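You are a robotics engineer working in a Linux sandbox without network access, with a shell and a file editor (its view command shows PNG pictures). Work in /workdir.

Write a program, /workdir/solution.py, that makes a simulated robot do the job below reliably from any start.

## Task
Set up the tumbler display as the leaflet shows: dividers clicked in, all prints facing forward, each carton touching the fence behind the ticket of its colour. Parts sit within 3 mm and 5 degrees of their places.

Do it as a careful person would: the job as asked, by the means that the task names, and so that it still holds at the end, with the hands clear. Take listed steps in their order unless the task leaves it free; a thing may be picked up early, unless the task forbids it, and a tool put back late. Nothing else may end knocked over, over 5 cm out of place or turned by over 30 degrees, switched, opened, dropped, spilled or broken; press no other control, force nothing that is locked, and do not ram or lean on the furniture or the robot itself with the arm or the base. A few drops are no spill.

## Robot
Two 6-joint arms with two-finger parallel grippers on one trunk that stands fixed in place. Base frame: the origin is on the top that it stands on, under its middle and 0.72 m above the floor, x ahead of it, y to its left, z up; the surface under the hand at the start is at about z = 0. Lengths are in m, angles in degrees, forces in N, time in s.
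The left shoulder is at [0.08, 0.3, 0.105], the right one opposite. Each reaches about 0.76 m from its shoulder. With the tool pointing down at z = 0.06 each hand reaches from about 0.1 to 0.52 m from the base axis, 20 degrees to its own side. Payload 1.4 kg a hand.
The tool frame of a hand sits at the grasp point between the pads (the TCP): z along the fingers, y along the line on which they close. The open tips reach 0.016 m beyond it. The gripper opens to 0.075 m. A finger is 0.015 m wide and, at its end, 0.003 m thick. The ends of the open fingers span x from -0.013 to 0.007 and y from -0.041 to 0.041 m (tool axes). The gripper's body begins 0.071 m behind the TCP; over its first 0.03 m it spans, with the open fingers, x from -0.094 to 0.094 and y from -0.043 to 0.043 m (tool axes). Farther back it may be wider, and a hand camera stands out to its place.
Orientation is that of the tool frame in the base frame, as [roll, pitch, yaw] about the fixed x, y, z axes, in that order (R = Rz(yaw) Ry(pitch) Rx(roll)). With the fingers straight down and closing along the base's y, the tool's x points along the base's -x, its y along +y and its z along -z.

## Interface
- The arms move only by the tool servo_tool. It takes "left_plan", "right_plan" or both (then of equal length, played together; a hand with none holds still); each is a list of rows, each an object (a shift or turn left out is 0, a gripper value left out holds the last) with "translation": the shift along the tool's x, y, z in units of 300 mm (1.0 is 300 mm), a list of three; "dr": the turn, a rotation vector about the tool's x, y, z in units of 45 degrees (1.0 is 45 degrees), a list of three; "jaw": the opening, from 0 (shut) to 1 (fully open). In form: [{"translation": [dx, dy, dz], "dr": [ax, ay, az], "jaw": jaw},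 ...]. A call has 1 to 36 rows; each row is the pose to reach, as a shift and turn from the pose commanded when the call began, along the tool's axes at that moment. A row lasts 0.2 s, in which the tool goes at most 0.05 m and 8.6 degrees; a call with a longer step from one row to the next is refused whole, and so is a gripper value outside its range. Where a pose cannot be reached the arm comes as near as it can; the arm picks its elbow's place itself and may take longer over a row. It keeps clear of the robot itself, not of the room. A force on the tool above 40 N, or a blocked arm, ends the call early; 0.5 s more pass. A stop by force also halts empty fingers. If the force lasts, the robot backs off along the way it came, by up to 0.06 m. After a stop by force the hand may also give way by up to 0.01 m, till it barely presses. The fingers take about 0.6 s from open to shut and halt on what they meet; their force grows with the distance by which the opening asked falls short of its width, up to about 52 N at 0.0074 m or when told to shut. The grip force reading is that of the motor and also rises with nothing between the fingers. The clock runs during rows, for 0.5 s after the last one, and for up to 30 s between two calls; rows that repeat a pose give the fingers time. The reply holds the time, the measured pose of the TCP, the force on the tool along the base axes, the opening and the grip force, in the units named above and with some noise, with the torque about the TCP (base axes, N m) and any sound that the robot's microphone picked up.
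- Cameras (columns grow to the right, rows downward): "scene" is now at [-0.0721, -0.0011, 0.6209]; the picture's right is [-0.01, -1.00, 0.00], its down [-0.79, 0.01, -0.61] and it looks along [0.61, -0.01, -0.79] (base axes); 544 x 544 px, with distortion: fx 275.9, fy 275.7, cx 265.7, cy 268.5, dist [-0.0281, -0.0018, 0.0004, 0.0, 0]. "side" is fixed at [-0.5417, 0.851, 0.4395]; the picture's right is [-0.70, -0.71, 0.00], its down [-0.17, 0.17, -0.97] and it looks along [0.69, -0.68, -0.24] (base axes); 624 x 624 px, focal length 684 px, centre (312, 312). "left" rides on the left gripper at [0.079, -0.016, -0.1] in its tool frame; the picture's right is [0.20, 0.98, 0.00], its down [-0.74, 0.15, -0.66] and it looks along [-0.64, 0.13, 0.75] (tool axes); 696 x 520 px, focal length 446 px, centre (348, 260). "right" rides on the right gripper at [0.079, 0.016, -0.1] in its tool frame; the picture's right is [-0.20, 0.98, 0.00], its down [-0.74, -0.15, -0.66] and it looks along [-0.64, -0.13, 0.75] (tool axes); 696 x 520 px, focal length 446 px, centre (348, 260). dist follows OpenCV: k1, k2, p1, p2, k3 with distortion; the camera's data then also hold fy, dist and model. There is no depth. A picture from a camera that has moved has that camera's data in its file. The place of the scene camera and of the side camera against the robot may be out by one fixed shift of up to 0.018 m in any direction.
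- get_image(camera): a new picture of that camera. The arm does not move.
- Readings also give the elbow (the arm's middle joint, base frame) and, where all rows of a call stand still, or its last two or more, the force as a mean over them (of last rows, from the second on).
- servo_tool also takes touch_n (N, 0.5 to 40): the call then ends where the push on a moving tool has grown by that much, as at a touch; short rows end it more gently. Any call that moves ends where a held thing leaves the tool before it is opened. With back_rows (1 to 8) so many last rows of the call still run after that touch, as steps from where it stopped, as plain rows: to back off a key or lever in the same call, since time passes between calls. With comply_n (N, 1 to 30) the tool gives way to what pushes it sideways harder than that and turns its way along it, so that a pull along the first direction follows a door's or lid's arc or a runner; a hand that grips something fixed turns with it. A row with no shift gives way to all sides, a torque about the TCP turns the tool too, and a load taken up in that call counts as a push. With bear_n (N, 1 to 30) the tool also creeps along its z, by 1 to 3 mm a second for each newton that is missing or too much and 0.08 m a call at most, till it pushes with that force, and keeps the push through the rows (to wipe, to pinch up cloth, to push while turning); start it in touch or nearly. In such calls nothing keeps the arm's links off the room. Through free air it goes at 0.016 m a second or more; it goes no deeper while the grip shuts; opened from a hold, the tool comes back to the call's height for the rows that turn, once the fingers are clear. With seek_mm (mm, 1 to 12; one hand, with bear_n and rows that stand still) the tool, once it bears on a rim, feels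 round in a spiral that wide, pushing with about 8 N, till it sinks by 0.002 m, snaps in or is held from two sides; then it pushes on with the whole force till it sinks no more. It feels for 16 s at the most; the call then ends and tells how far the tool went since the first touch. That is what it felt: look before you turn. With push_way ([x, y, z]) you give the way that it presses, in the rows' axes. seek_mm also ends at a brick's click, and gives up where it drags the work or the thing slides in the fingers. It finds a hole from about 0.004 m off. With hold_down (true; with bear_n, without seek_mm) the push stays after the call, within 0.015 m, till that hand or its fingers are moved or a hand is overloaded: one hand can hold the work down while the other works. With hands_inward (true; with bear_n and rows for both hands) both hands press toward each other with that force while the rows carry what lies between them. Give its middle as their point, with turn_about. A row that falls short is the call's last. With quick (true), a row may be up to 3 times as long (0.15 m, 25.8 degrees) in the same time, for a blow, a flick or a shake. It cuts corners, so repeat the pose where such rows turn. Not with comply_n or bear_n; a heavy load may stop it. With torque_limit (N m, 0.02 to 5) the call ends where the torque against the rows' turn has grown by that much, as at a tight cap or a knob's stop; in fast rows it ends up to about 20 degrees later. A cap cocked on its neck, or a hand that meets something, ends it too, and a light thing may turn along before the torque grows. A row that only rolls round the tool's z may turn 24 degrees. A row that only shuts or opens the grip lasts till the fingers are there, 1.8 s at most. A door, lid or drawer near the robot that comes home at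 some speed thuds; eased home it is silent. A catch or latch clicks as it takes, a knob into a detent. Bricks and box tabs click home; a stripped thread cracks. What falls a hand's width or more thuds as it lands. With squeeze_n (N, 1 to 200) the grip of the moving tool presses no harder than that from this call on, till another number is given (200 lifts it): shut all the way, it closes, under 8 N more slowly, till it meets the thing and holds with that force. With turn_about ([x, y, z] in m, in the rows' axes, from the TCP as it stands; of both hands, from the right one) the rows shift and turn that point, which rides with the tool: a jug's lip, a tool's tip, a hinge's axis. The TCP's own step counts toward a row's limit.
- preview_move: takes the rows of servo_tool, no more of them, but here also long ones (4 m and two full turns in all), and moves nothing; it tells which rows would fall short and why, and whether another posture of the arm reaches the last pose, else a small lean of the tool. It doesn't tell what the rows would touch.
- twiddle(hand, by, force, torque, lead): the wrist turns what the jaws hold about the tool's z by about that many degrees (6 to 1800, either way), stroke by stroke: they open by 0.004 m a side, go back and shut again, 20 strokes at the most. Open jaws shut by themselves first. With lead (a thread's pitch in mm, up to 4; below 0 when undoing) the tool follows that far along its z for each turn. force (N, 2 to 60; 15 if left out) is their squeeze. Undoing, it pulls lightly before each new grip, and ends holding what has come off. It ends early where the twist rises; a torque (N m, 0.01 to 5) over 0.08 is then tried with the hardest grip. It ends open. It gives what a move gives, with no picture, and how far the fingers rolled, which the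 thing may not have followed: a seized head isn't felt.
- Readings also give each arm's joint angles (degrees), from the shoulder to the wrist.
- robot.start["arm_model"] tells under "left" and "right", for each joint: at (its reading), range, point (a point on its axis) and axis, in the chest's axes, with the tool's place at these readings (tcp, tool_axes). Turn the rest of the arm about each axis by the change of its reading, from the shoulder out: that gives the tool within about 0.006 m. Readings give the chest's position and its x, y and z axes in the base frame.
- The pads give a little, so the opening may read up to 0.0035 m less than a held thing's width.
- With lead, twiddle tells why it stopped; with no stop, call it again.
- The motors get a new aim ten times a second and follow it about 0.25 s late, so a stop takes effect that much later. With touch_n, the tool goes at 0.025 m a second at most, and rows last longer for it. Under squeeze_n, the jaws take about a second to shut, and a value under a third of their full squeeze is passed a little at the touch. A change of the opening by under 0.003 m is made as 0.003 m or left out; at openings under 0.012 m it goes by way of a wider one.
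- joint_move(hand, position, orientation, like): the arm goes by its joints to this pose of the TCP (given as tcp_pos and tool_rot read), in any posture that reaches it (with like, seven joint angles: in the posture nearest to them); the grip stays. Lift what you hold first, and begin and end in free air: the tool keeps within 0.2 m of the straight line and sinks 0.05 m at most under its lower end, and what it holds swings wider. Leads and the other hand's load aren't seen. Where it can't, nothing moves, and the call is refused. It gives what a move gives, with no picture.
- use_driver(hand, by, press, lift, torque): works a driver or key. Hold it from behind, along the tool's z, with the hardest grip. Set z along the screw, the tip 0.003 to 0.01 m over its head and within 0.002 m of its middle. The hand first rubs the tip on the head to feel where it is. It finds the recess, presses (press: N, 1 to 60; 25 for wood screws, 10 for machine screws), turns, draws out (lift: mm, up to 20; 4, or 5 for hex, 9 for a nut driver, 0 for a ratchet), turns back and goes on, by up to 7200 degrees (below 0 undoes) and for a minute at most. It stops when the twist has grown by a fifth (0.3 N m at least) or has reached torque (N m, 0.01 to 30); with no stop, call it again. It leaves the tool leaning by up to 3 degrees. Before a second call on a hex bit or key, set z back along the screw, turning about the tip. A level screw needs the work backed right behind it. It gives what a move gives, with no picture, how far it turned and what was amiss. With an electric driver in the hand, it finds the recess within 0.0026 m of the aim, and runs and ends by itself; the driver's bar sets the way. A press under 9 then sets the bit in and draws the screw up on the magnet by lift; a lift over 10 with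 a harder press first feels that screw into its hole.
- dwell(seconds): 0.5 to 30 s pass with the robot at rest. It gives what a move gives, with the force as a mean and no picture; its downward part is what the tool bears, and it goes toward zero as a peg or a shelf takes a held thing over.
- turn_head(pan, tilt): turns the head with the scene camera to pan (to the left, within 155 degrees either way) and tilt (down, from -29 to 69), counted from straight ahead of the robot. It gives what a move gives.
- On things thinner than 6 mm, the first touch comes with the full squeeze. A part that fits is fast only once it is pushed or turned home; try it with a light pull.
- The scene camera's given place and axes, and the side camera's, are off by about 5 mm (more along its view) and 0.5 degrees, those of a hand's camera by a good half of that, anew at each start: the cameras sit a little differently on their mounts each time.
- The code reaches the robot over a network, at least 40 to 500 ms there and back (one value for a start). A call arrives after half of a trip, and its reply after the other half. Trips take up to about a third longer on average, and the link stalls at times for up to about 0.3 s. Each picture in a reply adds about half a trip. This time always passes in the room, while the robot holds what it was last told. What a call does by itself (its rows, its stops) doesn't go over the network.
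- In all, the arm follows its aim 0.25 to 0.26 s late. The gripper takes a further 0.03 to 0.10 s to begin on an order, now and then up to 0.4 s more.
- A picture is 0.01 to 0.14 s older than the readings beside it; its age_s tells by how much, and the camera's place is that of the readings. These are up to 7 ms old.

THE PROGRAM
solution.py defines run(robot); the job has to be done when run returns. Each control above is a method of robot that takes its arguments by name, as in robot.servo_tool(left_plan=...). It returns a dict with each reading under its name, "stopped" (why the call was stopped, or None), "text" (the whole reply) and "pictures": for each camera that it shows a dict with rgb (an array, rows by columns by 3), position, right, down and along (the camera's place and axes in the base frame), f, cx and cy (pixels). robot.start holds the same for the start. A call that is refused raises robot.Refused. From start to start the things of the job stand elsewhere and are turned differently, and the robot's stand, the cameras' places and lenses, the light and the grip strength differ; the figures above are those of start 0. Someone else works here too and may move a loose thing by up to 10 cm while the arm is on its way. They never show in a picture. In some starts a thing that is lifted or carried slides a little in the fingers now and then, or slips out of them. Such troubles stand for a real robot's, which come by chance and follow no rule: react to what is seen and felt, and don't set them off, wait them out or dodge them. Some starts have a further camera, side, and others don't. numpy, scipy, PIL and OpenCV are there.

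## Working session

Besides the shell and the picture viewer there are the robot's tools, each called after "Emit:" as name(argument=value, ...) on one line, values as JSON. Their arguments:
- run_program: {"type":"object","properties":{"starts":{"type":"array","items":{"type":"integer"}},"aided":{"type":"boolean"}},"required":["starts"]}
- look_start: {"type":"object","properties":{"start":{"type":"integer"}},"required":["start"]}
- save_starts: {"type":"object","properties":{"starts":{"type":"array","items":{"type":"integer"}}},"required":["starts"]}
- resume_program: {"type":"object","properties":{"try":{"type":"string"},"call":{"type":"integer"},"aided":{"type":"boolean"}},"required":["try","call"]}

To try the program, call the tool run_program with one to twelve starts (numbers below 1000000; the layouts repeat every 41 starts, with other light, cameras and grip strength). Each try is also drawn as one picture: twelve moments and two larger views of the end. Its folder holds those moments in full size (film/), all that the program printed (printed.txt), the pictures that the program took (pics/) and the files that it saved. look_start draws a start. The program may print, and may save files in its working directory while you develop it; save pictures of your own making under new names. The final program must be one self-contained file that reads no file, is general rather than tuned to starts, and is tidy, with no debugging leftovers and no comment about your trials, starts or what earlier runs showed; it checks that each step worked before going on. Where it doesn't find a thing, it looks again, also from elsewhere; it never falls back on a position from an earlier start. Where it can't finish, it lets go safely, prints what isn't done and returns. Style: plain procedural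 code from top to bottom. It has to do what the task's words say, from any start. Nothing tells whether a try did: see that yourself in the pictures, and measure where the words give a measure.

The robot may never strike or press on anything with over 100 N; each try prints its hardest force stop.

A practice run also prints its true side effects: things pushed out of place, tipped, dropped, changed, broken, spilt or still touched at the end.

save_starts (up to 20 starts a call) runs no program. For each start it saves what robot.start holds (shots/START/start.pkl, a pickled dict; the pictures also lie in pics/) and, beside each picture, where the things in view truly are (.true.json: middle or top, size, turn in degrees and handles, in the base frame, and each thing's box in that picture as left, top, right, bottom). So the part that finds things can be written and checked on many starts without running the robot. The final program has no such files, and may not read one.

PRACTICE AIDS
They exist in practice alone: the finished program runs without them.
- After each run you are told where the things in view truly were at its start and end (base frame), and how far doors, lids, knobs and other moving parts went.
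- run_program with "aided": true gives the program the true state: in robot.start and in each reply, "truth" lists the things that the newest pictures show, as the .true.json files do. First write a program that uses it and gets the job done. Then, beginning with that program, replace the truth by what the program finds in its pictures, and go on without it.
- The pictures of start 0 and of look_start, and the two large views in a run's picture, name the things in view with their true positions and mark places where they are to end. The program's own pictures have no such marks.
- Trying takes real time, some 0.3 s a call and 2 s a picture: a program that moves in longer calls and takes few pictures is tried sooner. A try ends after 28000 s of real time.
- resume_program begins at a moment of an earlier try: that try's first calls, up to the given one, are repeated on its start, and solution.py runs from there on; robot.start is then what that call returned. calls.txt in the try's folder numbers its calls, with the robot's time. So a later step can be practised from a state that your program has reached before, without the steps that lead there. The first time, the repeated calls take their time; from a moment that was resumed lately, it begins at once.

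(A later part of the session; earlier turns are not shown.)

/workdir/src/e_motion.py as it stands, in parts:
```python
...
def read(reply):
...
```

```bash
cd /workdir; cat dev/dbg.py; cat dev/ev.sh; ls tries* -d 2>/dev/null | head; ls
```

```text
import os,pickle,time
class DEV:
    n=0; last=None; im=None; log=[]; out='.'; quiet=False; truth=None
    def draw(im,view,model,T,boxes,col,scale=1):
        k,uv,n=in_sight(view,model,T,boxes)
        for u in uv: cv2.circle(im,tuple((((u+.5)*scale-.5)*16).astype(int)),12,col,-1,cv2.LINE_AA,4)
    def image(view,scale=1):
        im=np.clip(view['rgb'][...,::-1],0,255).astype('u1').copy()
        return cv2.resize(im,None,fx=scale,fy=scale,interpolation=cv2.INTER_CUBIC)
    def located(view,name,m,T0,T1,boxes,share,seen,z,found):
        if view['rgb'] is not DEV.last: DEV.last=view['rgb']; DEV.n+=1; DEV.im=DEV.image(view); DEV.row=0
        if not found: DEV.draw(DEV.im,view,m,T0,boxes,(255,0,255))
        DEV.draw(DEV.im,view,m,T1,boxes,(0,255,0) if found else (0,0,255)); DEV.row+=1
        cv2.putText(DEV.im,f'{DEV.n} {name} {share:.2f} {seen} z{norm(z):.1f}',(4,len(DEV.im)-16*DEV.row+10),0,.5,(0,255,255),1,cv2.LINE_AA)
        cv2.imwrite(f'{DEV.out}/v{DEV.n:03d}.jpg',DEV.im)
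        v=twist(inv(T0)@T1)
        if not DEV.quiet: print(f'    v{DEV.n} {view["camera"][:5]} {name} {"ok" if found else "MISS"} {share:.2f}/{seen} z={norm(z):.1f}',f(v))
def f(v):
    v=np.asarray(v)
    if v.shape==(4,4): v=twist(v)
    return '['+' '.join('%.1f'%x for x in v[:3]/MM)+(' | '+' '.join('%.1f'%x for x in v[3:]/DEG) if len(v)>3 else '')+']'
def g(v,k=1): return '['+' '.join('%.*f'%(k,x) for x in np.ravel(v))+']'
def _sent(hand,part,opening,options,reply):
    DEV.log.append(('move',hand,np.vstack([ARMS[hand]['aim'],part]),ARMS[hand]['q'],opening,options,{k:v for k,v in reply.items() if k!='truth'}))
    if reply.get('truth'): DEV.truth=reply['truth']
DEV.sent=_sent
DEV.say=lambda *a:print(*a,flush=True)
def _true(x):
    return place(*x['centre'][:2],x['yaw']*DEG+(np.pi/2 if 'divider' in x['name'] else 0),x['centre'][2])
def _check(name):
    tr=WORLD['robot'].truth if hasattr(WORLD['robot'],'truth') else None
    if not tr: return
    D=[x for x in tr if 'deck' in x['name']]; k=THINGS[name]['kind']; c=pose_of(name)@shift(z=SIZE[k][2]/2e3)
    X=[x for x in tr if k in x['name']]
    if not D or not X: return
    x=min(X,key=lambda x:norm(x['centre']-c[:3,3])); D=place(*D[0]['centre'][:2],D[0]['yaw']*DEG)
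    print('  TRUE',name,'in deck',f((inv(D)@_true(x))[:3,3]),'believed',f((inv(pose_of('deck'))@c)[:3,3]),'tilt',x['tilt'],'yaw',round(np.degrees(yaw_of(inv(D)@_true(x)))),x['foot_top_z'])
DEV.check=_check
def _end():
    tr=WORLD['robot'].get_image(camera='scene').get('truth') or []
    D=[place(*x['centre'][:2],x['yaw']*DEG) for x in tr if 'deck' in x['name']]
    for x in tr if D else []: print('END',x['name'],f((inv(D[0])@_true(x))[:3,3]),'tilt',x['tilt'],'yaw',round(np.degrees(yaw_of(inv(D[0])@_true(x)))))
DEV.end=_end
DEV.trail=[]; DEV.placed={}
def _felt(way,start,held):
    k=int(np.abs(way).argmax()); t=np.array(DEV.trail); DEV.trail=[]
    print('  feel',g(way,0),'from',f(start),'to',f(t[-1,:3]*MM),'held' if held else 'free',len(t))
    print('    trail',' '.join('%.1f%s/%.1f'%(r[k],'' if k==2 else ',%.1f'%r[2],r[3]) for r in t))
DEV.felt=_felt
def _moved(tr):
    D=[place(*x['centre'][:2],x['yaw']*DEG) for x in tr if 'deck' in x['name']]
    for x in tr if D else []:
        p=(inv(D[0])@_true(x))[:3,3]/MM; z=[v for k,v in (('carton',81),('ticket',26),('fence',25),('divider',36)) if k in x['name']]
        if z and abs(p[0])<110 and abs(p[1])<86 and abs(p[2]-z[0])<2:
            key=(x['name'],round(p[0]/33)); v=np.r_[p[:2],x['tilt']]; old=DEV.placed.get(key)
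            if old is None or (np.abs(v-old)>(2.4,2.2,2.5)).any():
                if old is not None: print('  MOVED',key,g(old),'->',g(v),'v',DEV.n)
                DEV.placed[key]=v
class Spy:
    def __init__(s,r): s.r=r; s.truth=r.start.get('truth'); s.start=r.start; s.Refused=r.Refused
    def __getattr__(s,k):
        def call(**kw):
            r=getattr(s.r,k)(**kw)
            DEV.pics+=k=='get_image'
            if k=='get_image' and r.get('truth'): s.truth=r['truth']; _moved(s.truth)
            return r
        return call
def setup_truth(robot):
    begin(robot if isinstance(robot,Spy) else Spy(robot))
    add_truth(robot.start['truth'])
def add_truth(tr):
    O={}
    for x in tr: O.setdefault(x['name'],[]).append(place(*x['centre'][:2],x['yaw']*DEG))
    def add(n,k,on,T,s):
        if n not in THINGS: set_thing(n,on,T,s,kind=k,shape=SHAPES[k])
    F=(4,4,.1,.02,.02,1)
    if 'display deck' in O: add('deck','deck',None,O['display deck'][0],F)
    if 'header board' in O:
        H=O['header board'][0]; add('header rack','header rack',None,H,F); add('header','header','header rack',shift(z=.005),IN_SLOT); add('fence','fence','header rack',shift(0,-.046,.005),IN_SLOT)
        add('divider rack','divider rack',None,H@place(.03,-.174,np.pi/2),F)
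        for i in range(4): add(f'divider {i+1}','divider','divider rack',shift(0,.04*i-.06,.006),IN_SLOT)
        add('ticket rack','ticket rack',None,H@shift(.58,-.214),F)
        for c,x in (('blue',-.062),('yellow',0),('pink',.062)): add(f'ticket {round(x/.062)+2}','ticket','ticket rack',shift(x,0,.005),IN_SLOT); THINGS[f'ticket {round(x/.062)+2}']['colour']=c
    for i,T in enumerate(O.get('little tumbler carton',[])): add(list(LANES)[i]+' carton','carton',None,T,F); THINGS[list(LANES)[i]+' carton'].update(colour=list(LANES)[i],votes=np.array([1.,0,0,0]))
    if 'leaflet' in O and 'leaflet' not in THINGS: set_thing('leaflet',None,O['leaflet'][0]@shift(0,-.094)@LEAFLET_LEAN,(4,4,4,1,1,1),kind='leaflet',shape=SHAPES['leaflet'])
def run(robot):
    import traceback,sys
    old=sys.stdout; sys.stdout=open('out.txt','w',buffering=1)
    try: run2(Spy(robot)); DEV.end()
    except Exception: traceback.print_exc(file=sys.stdout); print('CRASH'); old.write(traceback.format_exc()[-200:])
    finally: pickle.dump(DEV.log,open('log.pkl','wb')); sys.stdout=old
DEV.pics=0; DEV.ring=[]; DEV.troubles=0
def snapshot():
    import copy
    return copy.deepcopy(({n:{k:v for k,v in t.items() if k!='shape'} for n,t in THINGS.items()},{h:dict(a,heard='') for h,a in ARMS.items()},WORLD['errors'],DEV.pics,DEV.n))
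def restore(s):
    import copy
    T,A,WORLD['errors'],DEV.pics,DEV.n=copy.deepcopy(s); THINGS.clear(); THINGS.update(T); ARMS.update(A)
    for n,t in THINGS.items(): t['shape']=SHAPES.get(t['kind'] or n) if 'fingers' not in n else finger_shape(n.split()[0],.075)
_take_view=take_view
def take_view(eye):
    DEV.ring=DEV.ring[-11:]+[(eye,snapshot())]
    return _take_view(eye)
def _trouble(self,*a):
    Exception.__init__(self,*a)
    if 'OFFLINE' in globals(): return
    import traceback
    DEV.troubles+=1; print('RAISE',DEV.troubles,*a,'@',' '.join(x.name for x in traceback.extract_stack()[-7:-1]),'call',len(DEV.log)+DEV.pics)
    if DEV.troubles<12: pickle.dump(DEV.ring+[('now',snapshot())],open(f'trouble{DEV.troubles}.pkl','wb'))
Trouble.__init__=_trouble

def doubt_between(name, on, T):
    A = outward(inv(T)) @ (errors_of(name) - errors_of(on))
    return A @ WORLD['errors'] @ A.T
grep -n '^PLAN\|^RAISE\|^DONE\|^PUT\|^TURN\|^NUDGE\|^REVIEW\|MOVED\|^DRAG\|  lean\|  ticket\|^The \|^Not' /workdir/runs/$1/out.txt | awk -F: -v a=${2:-0} -v b=${3:-99999} '$1>=a && $1<=b' | sed 's/ @ .* \([a-z_]* [a-z_]*\) call/ @ \1/; s/\(\.[0-9][0-9]\)[0-9]*/\1/g' | cut -c1-${4:-140}
dev
pics
runs
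shots
solution.py
src
start0
tab.py
```

```bash
cd /workdir; cat src/l_survey.py src/f_search.py
```

```text
# ---------------------------------------------------------------- looking round

CARTONS = [colour + ' carton' for colour in LANES]
# What stands on the table, with its height.
STANDING = {'header rack': 0.2, 'leaflet stand': 0.27, 'deck': 0.04, 'divider rack': 0.07,
            **dict.fromkeys(CARTONS, 0.13), 'ticket rack': 0.05}


def begin(robot):
    """Sets up what is known of the robot itself."""
    WORLD['robot'] = robot
    for hand in HANDS:
        ARMS[hand] = dict(bias=np.zeros(6), slot=new_slot(), lead=np.zeros(6), trim=np.zeros(6), heard='', away=None,
                          K=make_view(robot.start['pictures'][hand])['K'])
        WORLD['errors'][ARMS[hand]['slot'], ARMS[hand]['slot']] = np.diag(JOINT_ERRORS ** 2)
        set_thing(hand + ' camera', hand, camera_mount(hand), (3, 3, 3, 0.3, 0.3, 0.3))
        set_thing(hand + ' fingers', hand, np.eye(4), [0] * 6, shape=finger_shape(hand, OPENING))
    set_thing('mast', None, np.eye(4), (9, 9, 9, 0, 0, 0))
    set_thing('head', 'mast', make_view(robot.start['pictures']['scene'])['T'], [0] * 6)
    set_thing('scene camera', 'head', np.eye(4), (3, 3, 5, 0.5, 0.5, 0.5))
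    read(robot.start)
    for arm in ARMS.values():
        arm['aim'] = arm['seen'] = arm['q']


def way_up(hand):
    """A way to the parking place that needs no knowledge of the room: the fingertips rise straight up first."""
    start = pose_of(hand)
    heights, tilts = np.meshgrid(np.linspace(0, 0.24 - start[2, 3], 30), np.arange(60) * DEG, indexing='ij')
    q = ik(hand, shift(z=heights) @ start @ turn(1, -tilts))
    way = q[np.arange(30), (np.minimum(slack(q), 3) - tilts).argmax(1)]
    way = np.vstack([true_angles(hand), way[slack(way) > 0]])
    return np.vstack([way, np.linspace(way[-1], PARKED[hand], 60)[1:]])


def calibrate(hand):
    """Finds where a hand's camera sits from how it sees the fingers."""
    view = take_view(hand)
    locate({**view, 'free': view['bare']}, hand + ' fingers')


def missing():
    return [name for name in STANDING if name not in THINGS or THINGS[name].get('lost') and THINGS[name]['on'] is None]


def find(view, name):
    """Looks for a thing anywhere on the table, or round where it was; a rack comes with its parts."""
    known, kind = name in THINGS, 'carton' if name in CARTONS else name
    T = search(view, name, pose_of(name)[:2, 3], 0.25) if known else search(view, name)
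    DEV.say('  find', name, g([x[0] for x in DEV.found[:3]], 2), T is not None and f(T))  #D
    if T is None:
        return
    set_thing(name, None, T, (50, 50, 0.1, 0.02, 0.02, 10), kind=kind, shape=SHAPES[kind])
    if name in CARTONS:
        THINGS[name].update(colour=name.split()[0], votes=np.zeros(4))
    for part, at in {} if known else RACKS.get(name, {}).items():
        set_thing(part, name, at, IN_SLOT, kind=part.split()[0], shape=SHAPES[part.split()[0]])
        if 'ticket' in part:
            THINGS[part].update(votes=np.zeros(4), paints=np.zeros(3))
    THINGS[name]['lost'] = not locate(view, name, False)
    for part in [name] + riders_of(name):
        if 'votes' in THINGS[part]:
            read_print(view, part)


def nearer_first(point):
    return sorted(HANDS, key=lambda hand: norm(point[:2] - BASE[hand][:2]))


def survey():
    """Finds what is missing: with the head, which turns if need be, and where that can't see, with a free hand."""
    robot, (pan, tilt) = WORLD['robot'], WORLD['robot'].start['head pan, tilt']
    for swing in (0, 30, -30):
        if missing():
            if swing:
                robot.turn_head(pan=pan + swing, tilt=tilt)
            view = take_view('scene')
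            for name in missing():
                find(view, name)
            if swing:
                robot.turn_head(pan=pan, tilt=tilt)
    table, view = spots(range(75, 600, 25), range(-650, 651, 25), [20]), None
    table = table[np.min([norm(table - BASE[hand], axis=1) for hand in HANDS], 0) < 0.55]
    table = table[gap(table[:, None], 0, obstacles(*missing())[1:]) > 0]
    need = np.where(gap(table[:, None], 0, boxes_of(set(missing()) & set(THINGS))) < 0.1, 8.0, 1.0)
    for _ in range(12):
        if set(missing()) <= {'leaflet stand'}:
            break
        need[visible(view or take_view('scene'), table)] *= 0.25
        around = norm(table[:, None] - table, axis=2) < 0.08
        k = (around @ need).argmax()
        need[around[k]] *= 0.4
        set_thing('spot', None, shift(*table[k, :2]), [0] * 6, shape=SHAPES['spot'])
        WORLD['unknown'] = [box(shift(0.65), (1000, 2000, max(STANDING[name] for name in missing()) / MM))]
        for hand in nearer_first(table[k]):
            if not riders_of(hand) and watch(hand, 'spot'):
                view = take_view(hand)
                for name in sorted(set(STANDING) & set(THINGS), key=lambda name: name in missing()):
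                    if THINGS[name]['on'] is None and locate(view, name):
                        THINGS[name]['lost'] = False
                for name in missing():
                    find(view, name)
                park(hand)
                break
        WORLD['unknown'] = []
    if 'leaflet stand' in THINGS:
        THINGS['leaflet stand']['lost'] = False
    for name in set(missing()) - {'leaflet stand'}:
        raise Trouble(f'the {name} is nowhere to be seen')


def inspect(name, hands, facing=ANYHOW):
    """Takes a close look at a thing with the first of these hands that can. Tells whether it was seen."""
    for hand in hands:
        if not riders_of(hand):
            park(other(hand))
            base = THINGS[name]['on']
            if watch(hand, name, *[base] * bool(base), facing=facing):
                parts = [part for part in riders_of(base or name) if 'votes' in THINGS[part] and part != name]
                return name in look([hand], *[base] * bool(base), name, *parts)
    return False


def get_to_know():
    """Looks closely at all things of the job, for their exact places, their colours and their fronts."""
    survey()
    for hand in HANDS:
        inspect('deck', [hand])
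    for name in ('divider rack', 'header rack', 'ticket rack'):
        hands = nearer_first(pose_of(name)[:3, 3])
        if not inspect(name, hands, FACE_ON if name == 'ticket rack' else ANYHOW):
            inspect(name, hands[::-1])
    tickets = list(RACKS['ticket rack'])
    for name in tickets * 2:
        if THINGS[name]['votes'].max() < 0.25 or THINGS[name]['paints'].max() < 0.5:
            inspect(name, nearer_first(pose_of(name)[:3, 3]), FACE_ON)
    usual = np.sign(sum(THINGS[name]['votes'] for name in tickets))
    for name, colour in zip(tickets, linear_sum_assignment([-THINGS[name]['paints'] for name in tickets])[1]):
        THINGS[name].update(colour=list(LANES)[colour], votes=THINGS[name]['votes'] + 0.2 * usual)
        face_front(name)
        DEV.say('  ticket', name, THINGS[name]['colour'], g(THINGS[name]['paints']), g(THINGS[name]['votes'], 2))  #D

# ---------------------------------------------------------------- finding things anywhere on the table

# Ranges of hue (degrees) and of saturation.
PAINTS = {'green': (100, 165, 0.3, 1), 'red': (345, 16, 0.45, 1), 'slate': (185, 275, 0.03, 0.33),
          'yellow': (39, 64, 0.48, 1), 'pink': (310, 358, 0.2, 0.7), 'blue': (192, 225, 0.33, 1),
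          'wood': (18, 38, 0.42, 0.85), 'table': (15, 55, 0.17, 0.5), 'white': (0, 359.9, 0, 0.2)}


def spots(xs, ys, zs):
    return np.array(np.meshgrid(xs, ys, zs)).reshape(3, -1).T * MM


def marks_of(name):
    """Points on a thing with the paints that they may show. The first set is the most telling."""
    if 'carton' in name:
        return [([name.split()[0]], spots((-22, 0, 22), (-22, 0, 22), [125.2])),
                ([name.split()[0]], np.vstack([spots((-28.2, 28.2), (-22, 22), (10, 40, 70, 100)),
                                               spots((-22, 22), (-28.2, 28.2), (10, 40, 70, 100))]))]
    return {'deck': [(['red'], spots(range(-115, 116, 23), (-82, -68), [18.2])),
                     (['slate'], spots((-115, -66, 0, 66, 115), (-40, -10, 20, 50), [18.2]))],
            'header rack': [(['green'], spots(range(-96, 97, 32), [-2.2], (50, 85, 120, 150, 188))),
                            (['wood'], spots(range(-105, 106, 35), (-58.2, -22), [21.2]))],
            'divider rack': [(['wood'], np.vstack([spots((-50.2, 50.2), range(-70, 71, 20), [10]),
                                                   spots((-30, 0, 30), (-70, -40, 0, 40, 70), [15.7])])),
                             (['white'], spots((-42, 0, 42), (-60, -20, 20, 60), [62.2])),
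                             (['table'], np.vstack([spots((-75, 75), (-60, 0, 60), [1]), spots((-30, 30), (-105, 105), [1])]))],
            'ticket rack': [(list(LANES), spots(np.add.outer((-62, 0, 62), (-19, 0, 19)).ravel(), [-1.7], (20, 39))),
                            (['wood'], spots(range(-90, 91, 20), [-13.2], (4, 12)))],
            'leaflet stand': [(['white'], carry(LEAFLET_LEAN, spots(range(-200, 201, 50), [-2], range(15, 300, 46)))),
                              (['table'], np.vstack([spots(range(-200, 201, 40), [-20], [1]), spots((-230, 230), (0, 20), [1])]))]}[name]


def painted(view, paints):
    """Where the picture shows one of these paints."""
    hue, saturation, value = cv2.split(cv2.cvtColor(view['rgb'] / 255, cv2.COLOR_RGB2HSV))
    out = np.zeros(hue.shape, bool)
    for paint in paints:
        first, last, least, most = PAINTS[paint]
        out |= (((hue - first) % 360 <= (last - first) % 360) & (saturation >= least) & (saturation <= most)
                & (value > np.median(value) * (0.6 if paint == 'white' else 0.2)))
    return out


def edge_match(view, uv, normals, reach):
    """From 1 for points on an edge of their direction in the picture to 0 for those a reach away."""
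    ways = np.rint(np.arctan2(normals[..., 1], normals[..., 0]) * WAYS / np.pi).astype(int) % WAYS
    far = pixel(view['far'].transpose(1, 2, 0), uv)
    return np.maximum(0, 1 - np.take_along_axis(far, ways[..., None], -1)[..., 0] / reach)


def guesses(view, model, marks, near, within):
    """Poses on the table, not far from a point, at which the marks fall on their paints and the model on edges."""
    camera, masks = pose_of(view['camera']), [painted(view, paints) for paints, _ in marks]
    pixels = np.argwhere(masks[0] & (view['free'] > 1))[:, ::-1]
    pixels = pixels[RANDOM.integers(len(pixels), size=100000)] if len(pixels) else pixels
    rays = np.c_[pixels, np.ones(len(pixels))] @ inv(view['K']).T @ camera[:3, :3].T
    yaw, points = RANDOM.uniform(-np.pi, np.pi, len(rays)), marks[0][1][RANDOM.integers(len(marks[0][1]), size=len(rays))]
    lengths = (points[:, 2] - camera[2, 3]) / np.minimum(rays[:, 2], -0.01)
    tries = np.c_[(camera[:3, 3] + rays * lengths[:, None] - carry(turn(2, yaw), points[:, None])[:, 0])[:, :2], yaw]
    tries = tries[norm(tries[:, :2] - near, axis=1) < within][:20000]
    some = RANDOM.permutation(np.flatnonzero(model['points'][:, 2] > 0.003))[:60]
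    ends = np.array([model['points'][some], model['points'][some] + model['ways'][some] * 2 * MM], np.float32)
    for reach in (12, 8, 5) if len(tries) else ():
        if reach < 12:
            tries = np.vstack([tries, np.repeat(tries, 60, 0) + RANDOM.normal(size=(60 * len(tries), 3)) * reach * (MM, MM, DEG)])
        poses = (inv(camera) @ place(*tries.T)).astype(np.float32)
        uv, ahead = (project(view, carry(poses, points)) for points in ends)
        score = 0.1 + edge_match(view, uv, (ahead - uv)[..., ::-1] * (1, -1), reach).mean(1)
        for mask, (_, points) in zip(masks, marks):
            points = carry(poses, points.astype(np.float32))
            uv = project(view, points)
            score *= (0.05 + np.where(points[..., 2] < pixel(view['free'], uv), pixel(mask, uv), 0.3).mean(1)) ** 0.7
        rest, tries = tries[np.argsort(-score)[:3000]], []
        while len(rest) and len(tries) < 60:
            tries.append(rest[0])
            rest = rest[np.hypot(norm(rest[:, :2] - rest[0, :2], axis=1) / 0.015, wrap(rest[:, 2] - rest[0, 2]) / 0.3) > 1]
        tries = np.array(tries)
    return place(*tries.T)


def search(view, name, near=(0.3, 0), within=0.75):
    """Looks for a thing that stands on the table within a distance of a point. Gives its pose, or None."""
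    camera, marks, kind = pose_of(view['camera']), marks_of(name), 'carton' if 'carton' in name else name
    riders = riders_of(name)
    solids = [(SHAPES[kind], np.eye(4))] + [(THINGS[part]['shape'], THINGS[part]['at']) for part in riders]
    if name not in THINGS:
        solids += [(SHAPES[part.split()[0]], at) for part, at in RACKS.get(name, {}).items()]
    model, own = joined(solids), [box(at, *part) for solid, at in solids for part in solid['blocks']]
    others = boxes_of([thing for thing in THINGS if thing != name and thing not in riders])
    masks, found = [painted(view, paints) for paints, _ in marks], []

    def rating(T, share=None):
        boxes, seen_as = own + [(to_box @ T, half) for to_box, half in others], inv(camera) @ T
        if share is None:
            k, uv, normals = in_sight(view, model, seen_as, boxes)
            share = edge_match(view, uv, normals, 6).sum() / (len(k) + 10)
        for mask, (_, points) in zip(masks, marks):
            at = carry(seen_as, points)
            uv = project(view, at)
            seen = (at[:, 2] < pixel(view['free'], uv)) & ~hidden(points, inv(seen_as)[:3, 3], boxes)
            share *= ((pixel(mask, uv[seen]).sum() + 0.3) / (seen.sum() + 1.5)) ** (1 / len(marks))
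        return share

    poses = [T for T in guesses(view, model, marks, near, within) if gap(carry(T, model['points'][::9]), 0, others) > -0.015]
    for T in sorted(poses, key=rating, reverse=True)[:6]:
        spread = np.diag([8 * MM, 8 * MM, 3 * MM, 1 * DEG, 1 * DEG, 7 * DEG])
        z, _, share, seen = fit(view, model, inv(camera) @ T, spread, own + [(to_box @ T, half) for to_box, half in others])
        T = T @ nudge(spread @ z)
        found.append((rating(T, share * seen / (seen + 10)), place(*T[:2, 3], yaw_of(T))))
    found.sort(key=lambda pair: -pair[0])
    DEV.found = found  #D
    return found[0][1] if found and found[0][0] > 0.35 else None


def visible(view, points):
    """Which of these points (base frame) the camera sees."""
    camera = pose_of(view['camera'])
    at = carry(inv(camera), points)
    return (at[:, 2] > 0.02) & (at[:, 2] < pixel(view['free'], project(view, at))) & ~hidden(points, camera[:3, 3], boxes_of(THINGS))


def shown(view, points):
    """The pixels of those of these points that the camera sees."""
    return project(view, carry(inv(pose_of(view['camera'])), points[visible(view, points)]))


def read_print(view, name):
    """Adds what a view shows of a carton or a ticket to the votes for which of its four sides is the front.
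    A carton has a pale oval in front and a bar code at the back; a ticket has a dark price in front, and a colour."""
    thing = THINGS[name]
    for side in range(0, 4, 1 if thing['kind'] == 'carton' else 2):
        face = pose_of(name) @ turn(2, side * 90 * DEG) @ shift(y=-(SIZE[thing['kind']][1] / 2 + 0.2) * MM)
        eye = (inv(face) @ pose_of(view['camera']))[:3, 3]
        if -eye[1] < 0.25 * norm(eye):
            continue
        if thing['kind'] == 'ticket':
            uv = shown(view, carry(face, spots(range(-18, 19, 2), [0], range(17, 34, 2))))
            if len(uv) > 100 and thing['on'] == 'ticket rack':
                thing['paints'] += [pixel(painted(view, [paint]), uv).mean() for paint in LANES]
                dark, light = np.percentile(pixel(view['rgb'], uv).sum(1), (8, 75))
                thing['votes'][[side, 2 - side]] += np.array([2, -2]) * (0.6 - dark / light) * (np.ptp(uv, axis=0).min() > 14)
            continue
        tints = [np.log(pixel(view['rgb'], shown(view, carry(face, spots(xs, [0], zs)))) + 8) for xs, zs in
                 (((-20, -14, 14, 20), (96, 101, 118)), ((-18, 18), (45, 52, 59, 66)), ((-15, -5, 5, 15), (13, 17)))]
        plain, oval, bars = (tint - tint.mean(1, keepdims=True) for tint in tints)
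        for front, patch in ((side, oval), ((side + 2) % 4, bars)):
            if len(plain) > 2 and len(patch) > 2:
                paint = np.median(plain, 0)
                thing['votes'][front] += (np.clip(1 - patch @ paint / (paint @ paint), 0, 0.8).mean() - 0.3) * len(patch) / 8


def face_front(name):
    """Turns a carton's or a ticket's frame to its front, as the votes stand. Tells whether they are clear."""
    thing = THINGS[name]
    front = thing['votes'].argmax()
    if front:
        displace(name, (0, 0, 0, 0, 0, front * 90 * DEG), ON_TABLE if thing['kind'] == 'carton' else IN_SLOT)
        thing['votes'] = np.roll(thing['votes'], -front)
    return thing['votes'][0] > thing['votes'][1:].max() + 0.3
```

```bash
cd /workdir; cat > dev/cx.py <<'E'
import sys,re,glob
import numpy as np
def nums(s): return [float(x) for x in re.findall(r'-?\d+\.?\d*',s)]
rows=[]
for d in sorted(sum((glob.glob('/workdir/runs/%s*'%a) for a in sys.argv[1:]),[])):
    try: L=open(d+'/out.txt').read().splitlines()
    except Exception: continue
    L=[l for l in L if not l.startswith('    ')]
    for i,l in enumerate(L):
        if l.startswith('  pushed'):
            # previous measure
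            j=i
            while not L[j].startswith('  offset'): j-=1
            m=re.match(r'  TRUE (\w+) carton in deck \[(.*?)\] believed \[(.*?)\] tilt (\S+) yaw (\S+)',L[j+1])
            if not m: continue
            lane={'yellow':-66,'pink':0,'blue':66}[m[1]]
            t,b=nums(m[2]),nums(m[3]); sd=nums(L[j].split('sd')[1])[:3]
            sides=[x for x in L[j:i] if x.startswith('  sides')]
            p=nums(l)
            k=i
            while k<len(L)-2 and not L[k].startswith('  seat'): k+=1
            m2=re.match(r'  TRUE (\w+) carton in deck \[(.*?)\] believed \[(.*?)\] tilt (\S+) yaw (\S+)',L[k+1])
            if not m2 or m2[1]!=m[1]: continue
            t2,b2=nums(m2[2]),nums(m2[3])
            print(d[-12:],m[1][:4],'meas err x %5.1f y %5.1f sd %.1f'%(b[0]-t[0],b[1]-t[1],sd[0]),'| pushed x %5.1f tilt %5.1f'%(p[0],p[4]),'| true x %5.1f y %4.1f yaw %s'%(t2[0]-lane,t2[1]+22.5,m2[5]),'| seat x %5.1f y %4.1f'%(b2[0]-lane,b2[1]+22.5),sides[0][8:] if sides else '')
            rows.append((b[0]-t[0],p[0],p[4],t2[0]-lane,b2[0]-t2[0],b2[1]-t2[1]))
R=np.array(rows); print(len(R),'mean',R.mean(0).round(2),'sd',R.std(0).round(2)); print(np.corrcoef(R.T).round(2))
E
python3 dev/cx.py 032 033 034 035 | tail -90
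```

```text
035_start266 yell meas err x   1.6 y   1.2 sd 0.5 | pushed x   1.8 tilt  -0.1 | true x   2.7 y  0.4 yaw 0 | seat x   3.6 y  0.1 [7.6 -8.8]
035_start266 pink meas err x   1.0 y   2.1 sd 0.4 | pushed x   0.3 tilt   0.0 | true x  -0.3 y  1.0 yaw 0 | seat x  -0.2 y  1.7 [8.4 -3.9]
035_start266 blue meas err x   0.4 y   2.1 sd 0.3 | pushed x   1.8 tilt  -0.2 | true x   2.4 y  0.6 yaw 0 | seat x   2.5 y  2.5 [7.2 -8.6]
035_start267 yell meas err x  -0.6 y   0.9 sd 0.3 | pushed x  -0.5 tilt  -0.2 | true x  -0.5 y -0.9 yaw 0 | seat x  -0.8 y  0.3 [2.9 -4.5]
035_start267 pink meas err x  -0.8 y   0.9 sd 0.3 | pushed x  -0.4 tilt   0.0 | true x   0.7 y -0.3 yaw 0 | seat x   0.0 y  0.3 [2.9 -5.4]
035_start267 blue meas err x  -0.8 y   1.0 sd 0.2 | pushed x  -0.9 tilt   0.2 | true x   1.1 y  0.9 yaw 0 | seat x  -0.9 y  0.9 [3.3 -4.6]
035_start268 yell meas err x   0.6 y  -0.9 sd 0.4 | pushed x   0.5 tilt   0.3 | true x  -0.7 y  0.6 yaw 0 | seat x   0.3 y -0.7 [6.3 -3.8]
035_start268 pink meas err x   2.9 y  -1.5 sd 2.7 | pushed x   0.1 tilt  -0.1 | true x   0.2 y  0.5 yaw 0 | seat x  -0.1 y -0.4 [8.1 -1.4]
035_start268 blue meas err x   4.1 y  -1.6 sd 2.8 | pushed x   0.7 tilt  -0.0 | true x  -1.8 y  0.1 yaw 0 | seat x  -2.0 y -0.3 [8.4 -1.3]
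035_start269 yell meas err x   0.8 y  -0.4 sd 0.4 | pushed x  -0.2 tilt   0.0 | true x  -2.1 y  1.2 yaw 1 | seat x  -1.2 y  1.4 [6.1 -4.4]
035_start269 pink meas err x   1.2 y   1.5 sd 0.3 | pushed x   0.8 tilt   0.0 | true x   1.3 y -0.3 yaw 0 | seat x   0.4 y  0.1 [4.6 -2.9]
035_start269 blue meas err x   1.0 y   3.3 sd 0.4 | pushed x   0.0 tilt   0.2 | true x  -0.9 y -0.5 yaw 0 | seat x  -0.7 y  0.9 [3.2 -3.2]
035_start270 yell meas err x  -1.9 y   0.5 sd 0.3 | pushed x   0.6 tilt   0.1 | true x  -1.0 y -0.5 yaw 1 | seat x  -2.8 y  1.5 [3.5 -5.5]
035_start270 pink meas err x  -0.5 y   1.2 sd 0.3 | pushed x   0.2 tilt  -0.2 | true x   0.9 y  0.3 yaw 0 | seat x  -0.9 y  0.2 [4.8 -5.9]
035_start270 blue meas err x  -0.1 y   1.4 sd 0.5 | pushed x   0.8 tilt   0.0 | true x   2.8 y  1.1 yaw 0 | seat x   2.0 y  1.1 [5.3 -8.3]
035_start270 yell meas err x   2.1 y  -0.1 sd 1.7 | pushed x  -0.6 tilt   0.1 | true x  -1.2 y  0.2 yaw 0 | seat x   1.1 y  0.9 [7.1 -0.7]
035_start270 blue meas err x  -0.3 y   3.2 sd 2.5 | pushed x   1.0 tilt  -0.1 | true x   1.9 y  1.7 yaw 1 | seat x   1.3 y  1.3 [7.1 -6.6]
035_start270 blue meas err x   4.4 y   2.8 sd 2.2 | pushed x  -0.1 tilt   0.1 | true x   3.1 y  2.4 yaw 0 | seat x   2.4 y  1.6 [7.7 -5.8]
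035_start270 pink meas err x   0.6 y   0.5 sd 1.4 | pushed x  -1.0 tilt   0.0 | true x  -0.1 y  1.6 yaw 0 | seat x  -0.2 y  1.2 [6.3 -4.7]
035_start271 yell meas err x  -1.8 y   2.4 sd 0.3 | pushed x   1.0 tilt  -0.0 | true x   1.3 y  0.4 yaw 0 | seat x   0.2 y  2.0 [4.2 -5.3]
035_start271 pink meas err x  -0.7 y   1.8 sd 0.3 | pushed x  -0.4 tilt   0.1 | true x   2.3 y -0.6 yaw -1 | seat x   1.5 y  0.9 [4.5 -6.1]
035_start271 blue meas err x  -1.0 y   1.7 sd 0.2 | pushed x   1.1 tilt  -0.2 | true x   2.7 y  0.4 yaw 0 | seat x   2.1 y  1.1 [5.0 -7.4]
035_start271 pink meas err x  -0.7 y  -0.5 sd 0.6 | pushed x   2.0 tilt  -0.1 | true x   2.9 y  0.3 yaw 0 | seat x   2.6 y  0.0 [10.1 -7.9]
035_start271 blue meas err x  -2.2 y  -2.4 sd 1.2 | pushed x  -0.4 tilt   0.2 | true x   3.2 y  0.4 yaw 0 | seat x   1.7 y -1.2 [3.2 -6.8]
24 mean [ 0.39  0.34  0.    0.87 -0.38  0.27] sd [1.69 0.83 0.14 1.64 0.97 0.97]
[[ 1.   -0.02  0.02 -0.25  0.48 -0.32]
 [-0.02  1.   -0.44  0.4   0.06  0.1 ]
 [ 0.02 -0.44  1.   -0.22  0.04 -0.21]
 [-0.25  0.4  -0.22  1.   -0.38 -0.17]
 [ 0.48  0.06  0.04 -0.38  1.   -0.05]
 [-0.32  0.1  -0.21 -0.17 -0.05  1.  ]]
```

```bash
cd /workdir; ls runs | tr '\n' ' '; python3 dev/cx.py 029 030 031 | tail -60; grep -v '    v[0-9]' runs/035_start266/out.txt | awk '/PLAN yellow carton/,/DONE yellow carton/' | cut -c1-330 | tail -40
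```

```text
003_start12 005_start0 006_start0 007_start0 008_start0 009_start0 009_start7 009_start8 010_start0 011_start0 012_start1 013_start1 014_start1 015_start1 016_start1 017_start1 018_start1 018_start13 019_start1 020_start1 021_start1 022_start1 023_start0 023_start13 023_start7 023_start8 024_start44 024_start45 024_start46 024_start47 024_start48 024_start49 024_start50 024_start51 024_start52 024_start53 024_start54 024_start55 025_start44 025_start56 026_start205 026_start206 026_start207 026_start208 026_start209 026_start220 027_start205 027_start208 027_start220 028_start205 028_start207 028_start208 028_start212 029_start247 029_start250 029_start254 029_start255 029_start256 029_start257 030_start254 030_start256 031_start258 031_start259 031_start260 031_start263 031_start264 031_start265 032_start263 032_start264 033_start263 033_start264 034_start263 035_start266 035_start267 035_start268 035_start269 035_start270 035_start271 029_start247 yell meas err x  -2.4 y   2.1 sd 0.5 | pushed x   0.9 tilt  -0.3 | true x   1.2 y -0.3 yaw 1 | seat x   0.5 y  0.9 
029_start247 pink meas err x  -2.0 y   0.9 sd 0.4 | pushed x  -1.5 tilt   0.3 | true x   0.3 y  0.1 yaw 0 | seat x  -0.5 y  0.2 
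029_start247 blue meas err x  -0.3 y   0.8 sd 0.3 | pushed x  -1.0 tilt   0.1 | true x   0.4 y  0.8 yaw 0 | seat x  -1.1 y  0.4 
029_start247 yell meas err x   0.8 y   3.5 sd 0.6 | pushed x  -0.4 tilt  -0.2 | true x  -2.4 y -1.3 yaw 0 | seat x  -2.0 y  0.5 
029_start247 pink meas err x   3.4 y  -4.8 sd 0.5 | pushed x   1.1 tilt  -0.3 | true x  -2.4 y  0.5 yaw 1 | seat x  -1.4 y  1.8 
029_start254 yell meas err x   0.4 y  -0.8 sd 0.4 | pushed x  -1.1 tilt   0.0 | true x  -2.2 y  0.5 yaw -1 | seat x  -1.2 y -0.1 
029_start254 pink meas err x   0.3 y   1.4 sd 0.5 | pushed x   0.6 tilt  -0.0 | true x   0.5 y -0.8 yaw 0 | seat x   1.1 y  0.2 
029_start254 blue meas err x   0.5 y   2.2 sd 0.4 | pushed x  -0.9 tilt   0.1 | true x  -1.0 y -1.0 yaw 0 | seat x  -1.4 y  0.2 
029_start255 yell meas err x   2.6 y   0.6 sd 1.1 | pushed x  -0.0 tilt   0.1 | true x  -1.4 y  0.2 yaw 0 | seat x   0.2 y -0.4 
029_start255 pink meas err x  -0.2 y   0.9 sd 0.5 | pushed x  -1.3 tilt   0.1 | true x  -1.2 y -0.8 yaw 0 | seat x  -1.4 y -1.5 
029_start255 blue meas err x   0.8 y   1.0 sd 0.8 | pushed x  -0.2 tilt  -0.1 | true x  -1.9 y -0.1 yaw 0 | seat x  -1.5 y -0.4 
029_start255 blue meas err x   0.3 y   1.1 sd 0.4 | pushed x  -0.1 tilt   0.1 | true x  -1.4 y -0.9 yaw 0 | seat x  -1.6 y -0.4 
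029_start256 yell meas err x   0.8 y   2.7 sd 0.3 | pushed x   0.2 tilt   0.3 | true x   0.4 y  0.8 yaw -1 | seat x   0.2 y  1.4 
029_start256 pink meas err x   1.3 y   1.6 sd 0.4 | pushed x  -1.0 tilt   0.5 | true x  -2.0 y -0.8 yaw 0 | seat x  -1.8 y  0.1 
029_start256 blue meas err x   1.0 y   1.6 sd 0.5 | pushed x   1.3 tilt   0.3 | true x   0.1 y -0.2 yaw 0 | seat x  -0.6 y  0.4 
029_start257 yell meas err x  -0.1 y  -1.0 sd 0.4 | pushed x  -0.2 tilt   0.1 | true x  -1.2 y -0.9 yaw 0 | seat x  -0.1 y -1.0 
029_start257 pink meas err x   3.2 y  -1.8 sd 2.0 | pushed x   0.1 tilt  -0.1 | true x  -2.2 y -0.6 yaw 0 | seat x  -2.4 y -0.9 
029_start257 blue meas err x   1.6 y  -0.7 sd 1.6 | pushed x  -0.5 tilt  -0.2 | true x  -2.2 y -0.3 yaw 0 | seat x  -2.1 y -0.9 
031_start258 yell meas err x   1.8 y   0.7 sd 1.0 | pushed x   1.8 tilt   0.2 | true x   1.0 y  0.5 yaw -1 | seat x   1.3 y  0.7 
031_start258 pink meas err x   0.8 y   1.8 sd 0.4 | pushed x   1.7 tilt   0.1 | true x   2.1 y -0.3 yaw 0 | seat x   2.1 y  0.7 
031_start258 blue meas err x   0.1 y   1.5 sd 0.9 | pushed x   0.0 tilt  -0.1 | true x  -1.9 y -0.4 yaw 0 | seat x  -1.5 y  0.1 
031_start259 yell meas err x   1.8 y   1.5 sd 0.4 | pushed x   0.0 tilt  -0.1 | true x   1.0 y -0.5 yaw 0 | seat x   1.1 y  1.3 
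031_start259 pink meas err x  -0.4 y   0.2 sd 0.3 | pushed x  -1.2 tilt   0.1 | true x   0.2 y -0.2 yaw 0 | seat x  -0.9 y  0.3 
031_start259 blue meas err x   0.0 y   1.8 sd 0.3 | pushed x   0.6 tilt  -0.2 | true x   0.9 y -1.2 yaw 0 | seat x   0.0 y  0.2 
031_start260 yell meas err x   0.4 y  -1.8 sd 0.5 | pushed x   0.1 tilt   0.1 | true x  -1.0 y -0.5 yaw 0 | seat x  -2.1 y -1.2 
031_start260 pink meas err x   1.4 y  -1.7 sd 1.3 | pushed x   0.0 tilt  -0.2 | true x  -3.1 y -0.4 yaw 0 | seat x  -3.9 y -0.9 
031_start260 blue meas err x   0.8 y  -3.1 sd 0.9 | pushed x  -0.8 tilt   0.1 | true x  -3.0 y -0.9 yaw 0 | seat x  -2.8 y -0.2 
031_start263 yell meas err x   1.4 y   1.2 sd 0.5 | pushed x   0.1 tilt   0.1 | true x   0.1 y  0.6 yaw 0 | seat x  -0.4 y  2.5 
031_start263 pink meas err x   1.6 y   1.8 sd 0.5 | pushed x   0.0 tilt   0.0 | true x  -0.4 y -0.8 yaw 0 | seat x  -2.3 y  0.6 
031_start263 blue meas err x   1.9 y  -2.3 sd 2.2 | pushed x  -0.4 tilt  -0.1 | true x  -2.1 y -0.7 yaw 0 | seat x  -2.7 y -0.7 
031_start263 pink meas err x  -0.5 y  -0.9 sd 4.6 | pushed x  -0.4 tilt   0.2 | true x  -0.9 y -0.3 yaw 0 | seat x  -2.2 y -1.6 
031_start263 yell meas err x   1.3 y  -0.9 sd 1.2 | pushed x  -0.7 tilt   0.1 | true x  -1.6 y -0.3 yaw 0 | seat x  -0.9 y -0.2 
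031_start264 yell meas err x  -0.9 y   0.1 sd 0.4 | pushed x  -0.6 tilt  -0.0 | true x  -1.4 y  0.7 yaw -1 | seat x  -1.8 y  1.6 
031_start264 pink meas err x   0.4 y  -0.8 sd 0.7 | pushed x   0.6 tilt  -0.1 | true x  -0.5 y  0.0 yaw 0 | seat x  -1.3 y  0.0 
031_start264 blue meas err x  -1.0 y  -0.2 sd 0.6 | pushed x   0.2 tilt   0.2 | true x   2.6 y -0.4 yaw -1 | seat x   1.4 y  0.2 
35 mean [ 0.65 -0.09  0.03 -0.76 -0.21  0.4 ] sd [1.23 0.8  0.18 1.42 0.79 0.82]
[[ 1.    0.27 -0.17 -0.41  0.4   0.04]
 [ 0.27  1.   -0.21  0.42  0.07  0.29]
 [-0.17 -0.21  1.    0.26 -0.1  -0.15]
 [-0.41  0.42  0.26  1.   -0.38  0.32]
 [ 0.4   0.07 -0.1  -0.38  1.   -0.01]
 [ 0.04  0.29 -0.15  0.32 -0.01  1.  ]]
  offset [20.0 7.6 68.3 | 0.5 8.7 0.2] sd [1.1 0.4 0.6 | 0.3 0.4 0.4] [array([-0.1, -0.1, -1.1])]
  TRUE yellow carton in deck [-37.6 -16.6 147.0] believed [-36.5 -15.4 148.1] tilt 9 yaw 0 [0.081, 0.214]
  offset [-2.1 7.5 60.8 | 0.1 9.3 0.0] sd [0.9 0.3 0.4 | 0.2 0.3 0.3] [array([1.1, 0.6, 0.1])]
  TRUE yellow carton in deck [-60.0 -16.6 140.0] believed [-58.0 -15.2 140.5] tilt 9 yaw 0 [0.074, 0.207]
    settle [0.1 -0.8 -3.0] [0.00 0.00 0.00 0.00 0.00 0.00]
    settle [-0.0 0.6 -0.5] [0.08 0.02 -0.46 0.34 -0.00 -0.07]
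  offset [-0.3 6.4 36.7 | -0.4 0.5 0.3] sd [0.6 0.2 0.3 | 0.2 0.3 0.3] [array([-1. , -1.6, -0.7])]
  TRUE yellow carton in deck [-67.6 -16.3 117.0] believed [-65.8 -15.7 117.2] tilt 0 yaw 0 [0.054, 0.18]
  offset [-0.9 6.6 8.1 | -2.4 0.1 0.3] sd [0.5 0.2 0.2 | 0.2 0.2 0.3] [array([0.3, 1.4, 0.8])]
  TRUE yellow carton in deck [-68.4 -14.5 89.0] believed [-66.8 -13.3 88.5] tilt 2 yaw 0 [0.025, 0.152]
    settle [-1.0 0.3 0.7] [0.08 0.02 -0.46 0.34 -0.00 -0.07]
    settle [0.1 0.5 1.0] [-0.07 -0.04 -0.25 0.12 -0.08 -0.18]
    settle [0.3 0.7 0.9] [-0.15 -0.04 -0.10 0.03 -0.18 -0.24]
    settle [0.1 0.9 0.6] [-0.23 -0.06 0.06 -0.04 -0.30 -0.35]
    settle [0.5 -0.4 -0.8] [-0.18 -0.09 0.17 -0.04 -0.11 -0.20]
  feel [1 0 0] from [0.2 8.6 6.2] to [7.4 9.3 6.9] held 8
    trail 0.5,6.0/0.0 4.4,5.6/0.5 4.2,6.3/0.1 5.1,6.2/0.6 5.4,6.6/0.6 6.7,6.7/1.1 7.4,7.0/1.1 7.4,6.9/1.1
  feel [-1 0 0] from [7.4 9.3 6.9] to [-9.1 8.6 7.2] free 9
    trail 5.1,5.9/0.0 2.9,6.2/0.0 2.6,4.9/0.0 2.0,5.2/0.5 -1.2,5.6/1.0 -1.5,6.0/0.6 -4.6,6.3/1.1 -4.3,6.0/0.7 -9.1,7.2/1.2
  sides [7.6 -8.8]
    settle [3.4 3.4 1.2] [-0.18 -0.09 0.17 -0.04 -0.11 -0.20]
    settle [2.5 3.0 1.3] [-0.12 -0.17 0.38 0.30 -0.16 -0.16]
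    settle [-0.4 0.6 -2.5] [-0.06 -0.06 0.36 0.74 -0.12 -0.11]
    settle [-0.6 -0.8 -1.0] [-0.20 -0.03 -0.07 0.80 -0.19 -0.08]
    settle [-0.5 -0.8 0.3] [-0.10 -0.12 -0.11 0.75 -0.06 -0.13]
  feel [0 0 -1] from [0.9 7.8 7.3] to [1.4 7.3 0.7] held 6
    trail 5.3/0.0 3.3/0.0 1.5/0.0 1.3/0.0 1.3/0.5 0.7/1.0
  feel [0 -1 0] from [1.4 7.3 0.7] to [1.5 -3.8 1.9] held 8
    trail 6.5,1.5/0.0 5.9,2.1/0.0 0.3,2.1/0.5 -1.7,2.1/0.1 -2.3,1.9/0.1 -2.8,1.9/0.6 -3.2,2.0/1.1 -3.8,1.9/1.6
  pushed [1.8 -1.7 0.5 | 0.2 -0.1 0.2]
  TRUE yellow carton in deck [-68.4 -14.5 89.0] believed [-64.4 -24.4 81.0] tilt 2 yaw 0 [0.025, 0.152]
    watch left ('yellow carton', 'deck') 80 [2.85 2.93 3.06]
    watch right ('yellow carton', 'deck') 80 [3.43 3.46 3.46]
    travel right 1 gap [16 67 66 102 52] [16.3] [-25 -30 72 48 0 0]
    watch left ('yellow carton', 'deck') 200 [2.61 2.74 2.78]
    travel left 0 gap [126 127 103 80 56] [56.2] [-32 8 100 79 31 59]
  MOVED ('front fence', 0) [-1.5 -52.0 0.0] -> [-1.1 -52.9 5.0] v 206
  seat yellow carton [4.0 0.2 0.2 | 0.1 -0.3 -0.0]
  TRUE yellow carton in deck [-63.3 -22.1 81.0] believed [-62.4 -22.4 80.7] tilt 0 yaw 0 [0.018, 0.143]
DONE yellow carton [4.0 0.2 0.2 | 0.1 -0.3 -0.0]
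```

```bash
cd /workdir; ls runs/035_start266 | grep -v '^v' | head -20; ls runs/035_start266/pics | head -8; ls runs/035_start266/pics | wc -l; ls runs/035_start266/v* | wc -l; f=$(ls runs/035_start266/pics/*.json | head -300 | tail -1); echo $f; head -c 900 $f; echo; ls dev; du -sh runs; df -h . | tail -1
```

```text
calls.txt
film
film.png
log.pkl
out.txt
pics
printed.txt
solution.py
trouble1.pkl
000_left.json
000_left.png
000_right.json
000_right.png
000_scene.json
000_scene.png
000_side.json
000_side.png
732
416
runs/035_start266/pics/703_right.json
{"position": [0.0517, -0.1678, 0.2752], "right": [-0.3526, 0.9026, 0.2469], "down": [0.7363, 0.1048, 0.6685], "along": [0.5775, 0.4175, -0.7016], "f": 446.1, "cx": 348.0, "cy": 260.0, "age_s": 0.139}
F
S
all3.sh
an1.py
an10.py
an11.py
an12.py
an13.py
an14.py
an15.py
an16.py
an2.py
an20.py
an21.py
an22.py
an3.py
an30.py
an4.py
an5.py
an6.py
an7.py
an8.py
an9.py
br.py
build.py
chk.py
cx.py
dbg.py
e1.py
e2.py
e20.py
e3.py
e4.py
e5.py
ed.py
endchk.py
ev.sh
ex1.py
ex2.py
ex3.py
ex4.py
ex5.py
ex6.py
ex7.py
ex8.py
ex9.py
exp1.py
exp1m.py
exp2.py
explib.py
f1.py
f2.py
fits.pkl
fs.py
g1.py
g2.py
g3.py
kin.py
kin0.py
lean_stat.py
lg.py
ln.py
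load.py
mont.py
mv.py
mv2.py
names.py
p1.py
p2.py
p3.py
p4.py
p5.py
plot.py
pr.sh
q1.py
replay.py
rp.py
sm.sh
study.py
study2.py
t1.py
t2.py
t3.py
t4.py
t5.py
t6.py
t7.py
t8.py
t9.py
tk.py
top.py
views0.pkl
8.8G	runs
/dev/vda        252G   11G   71G  14% /
```

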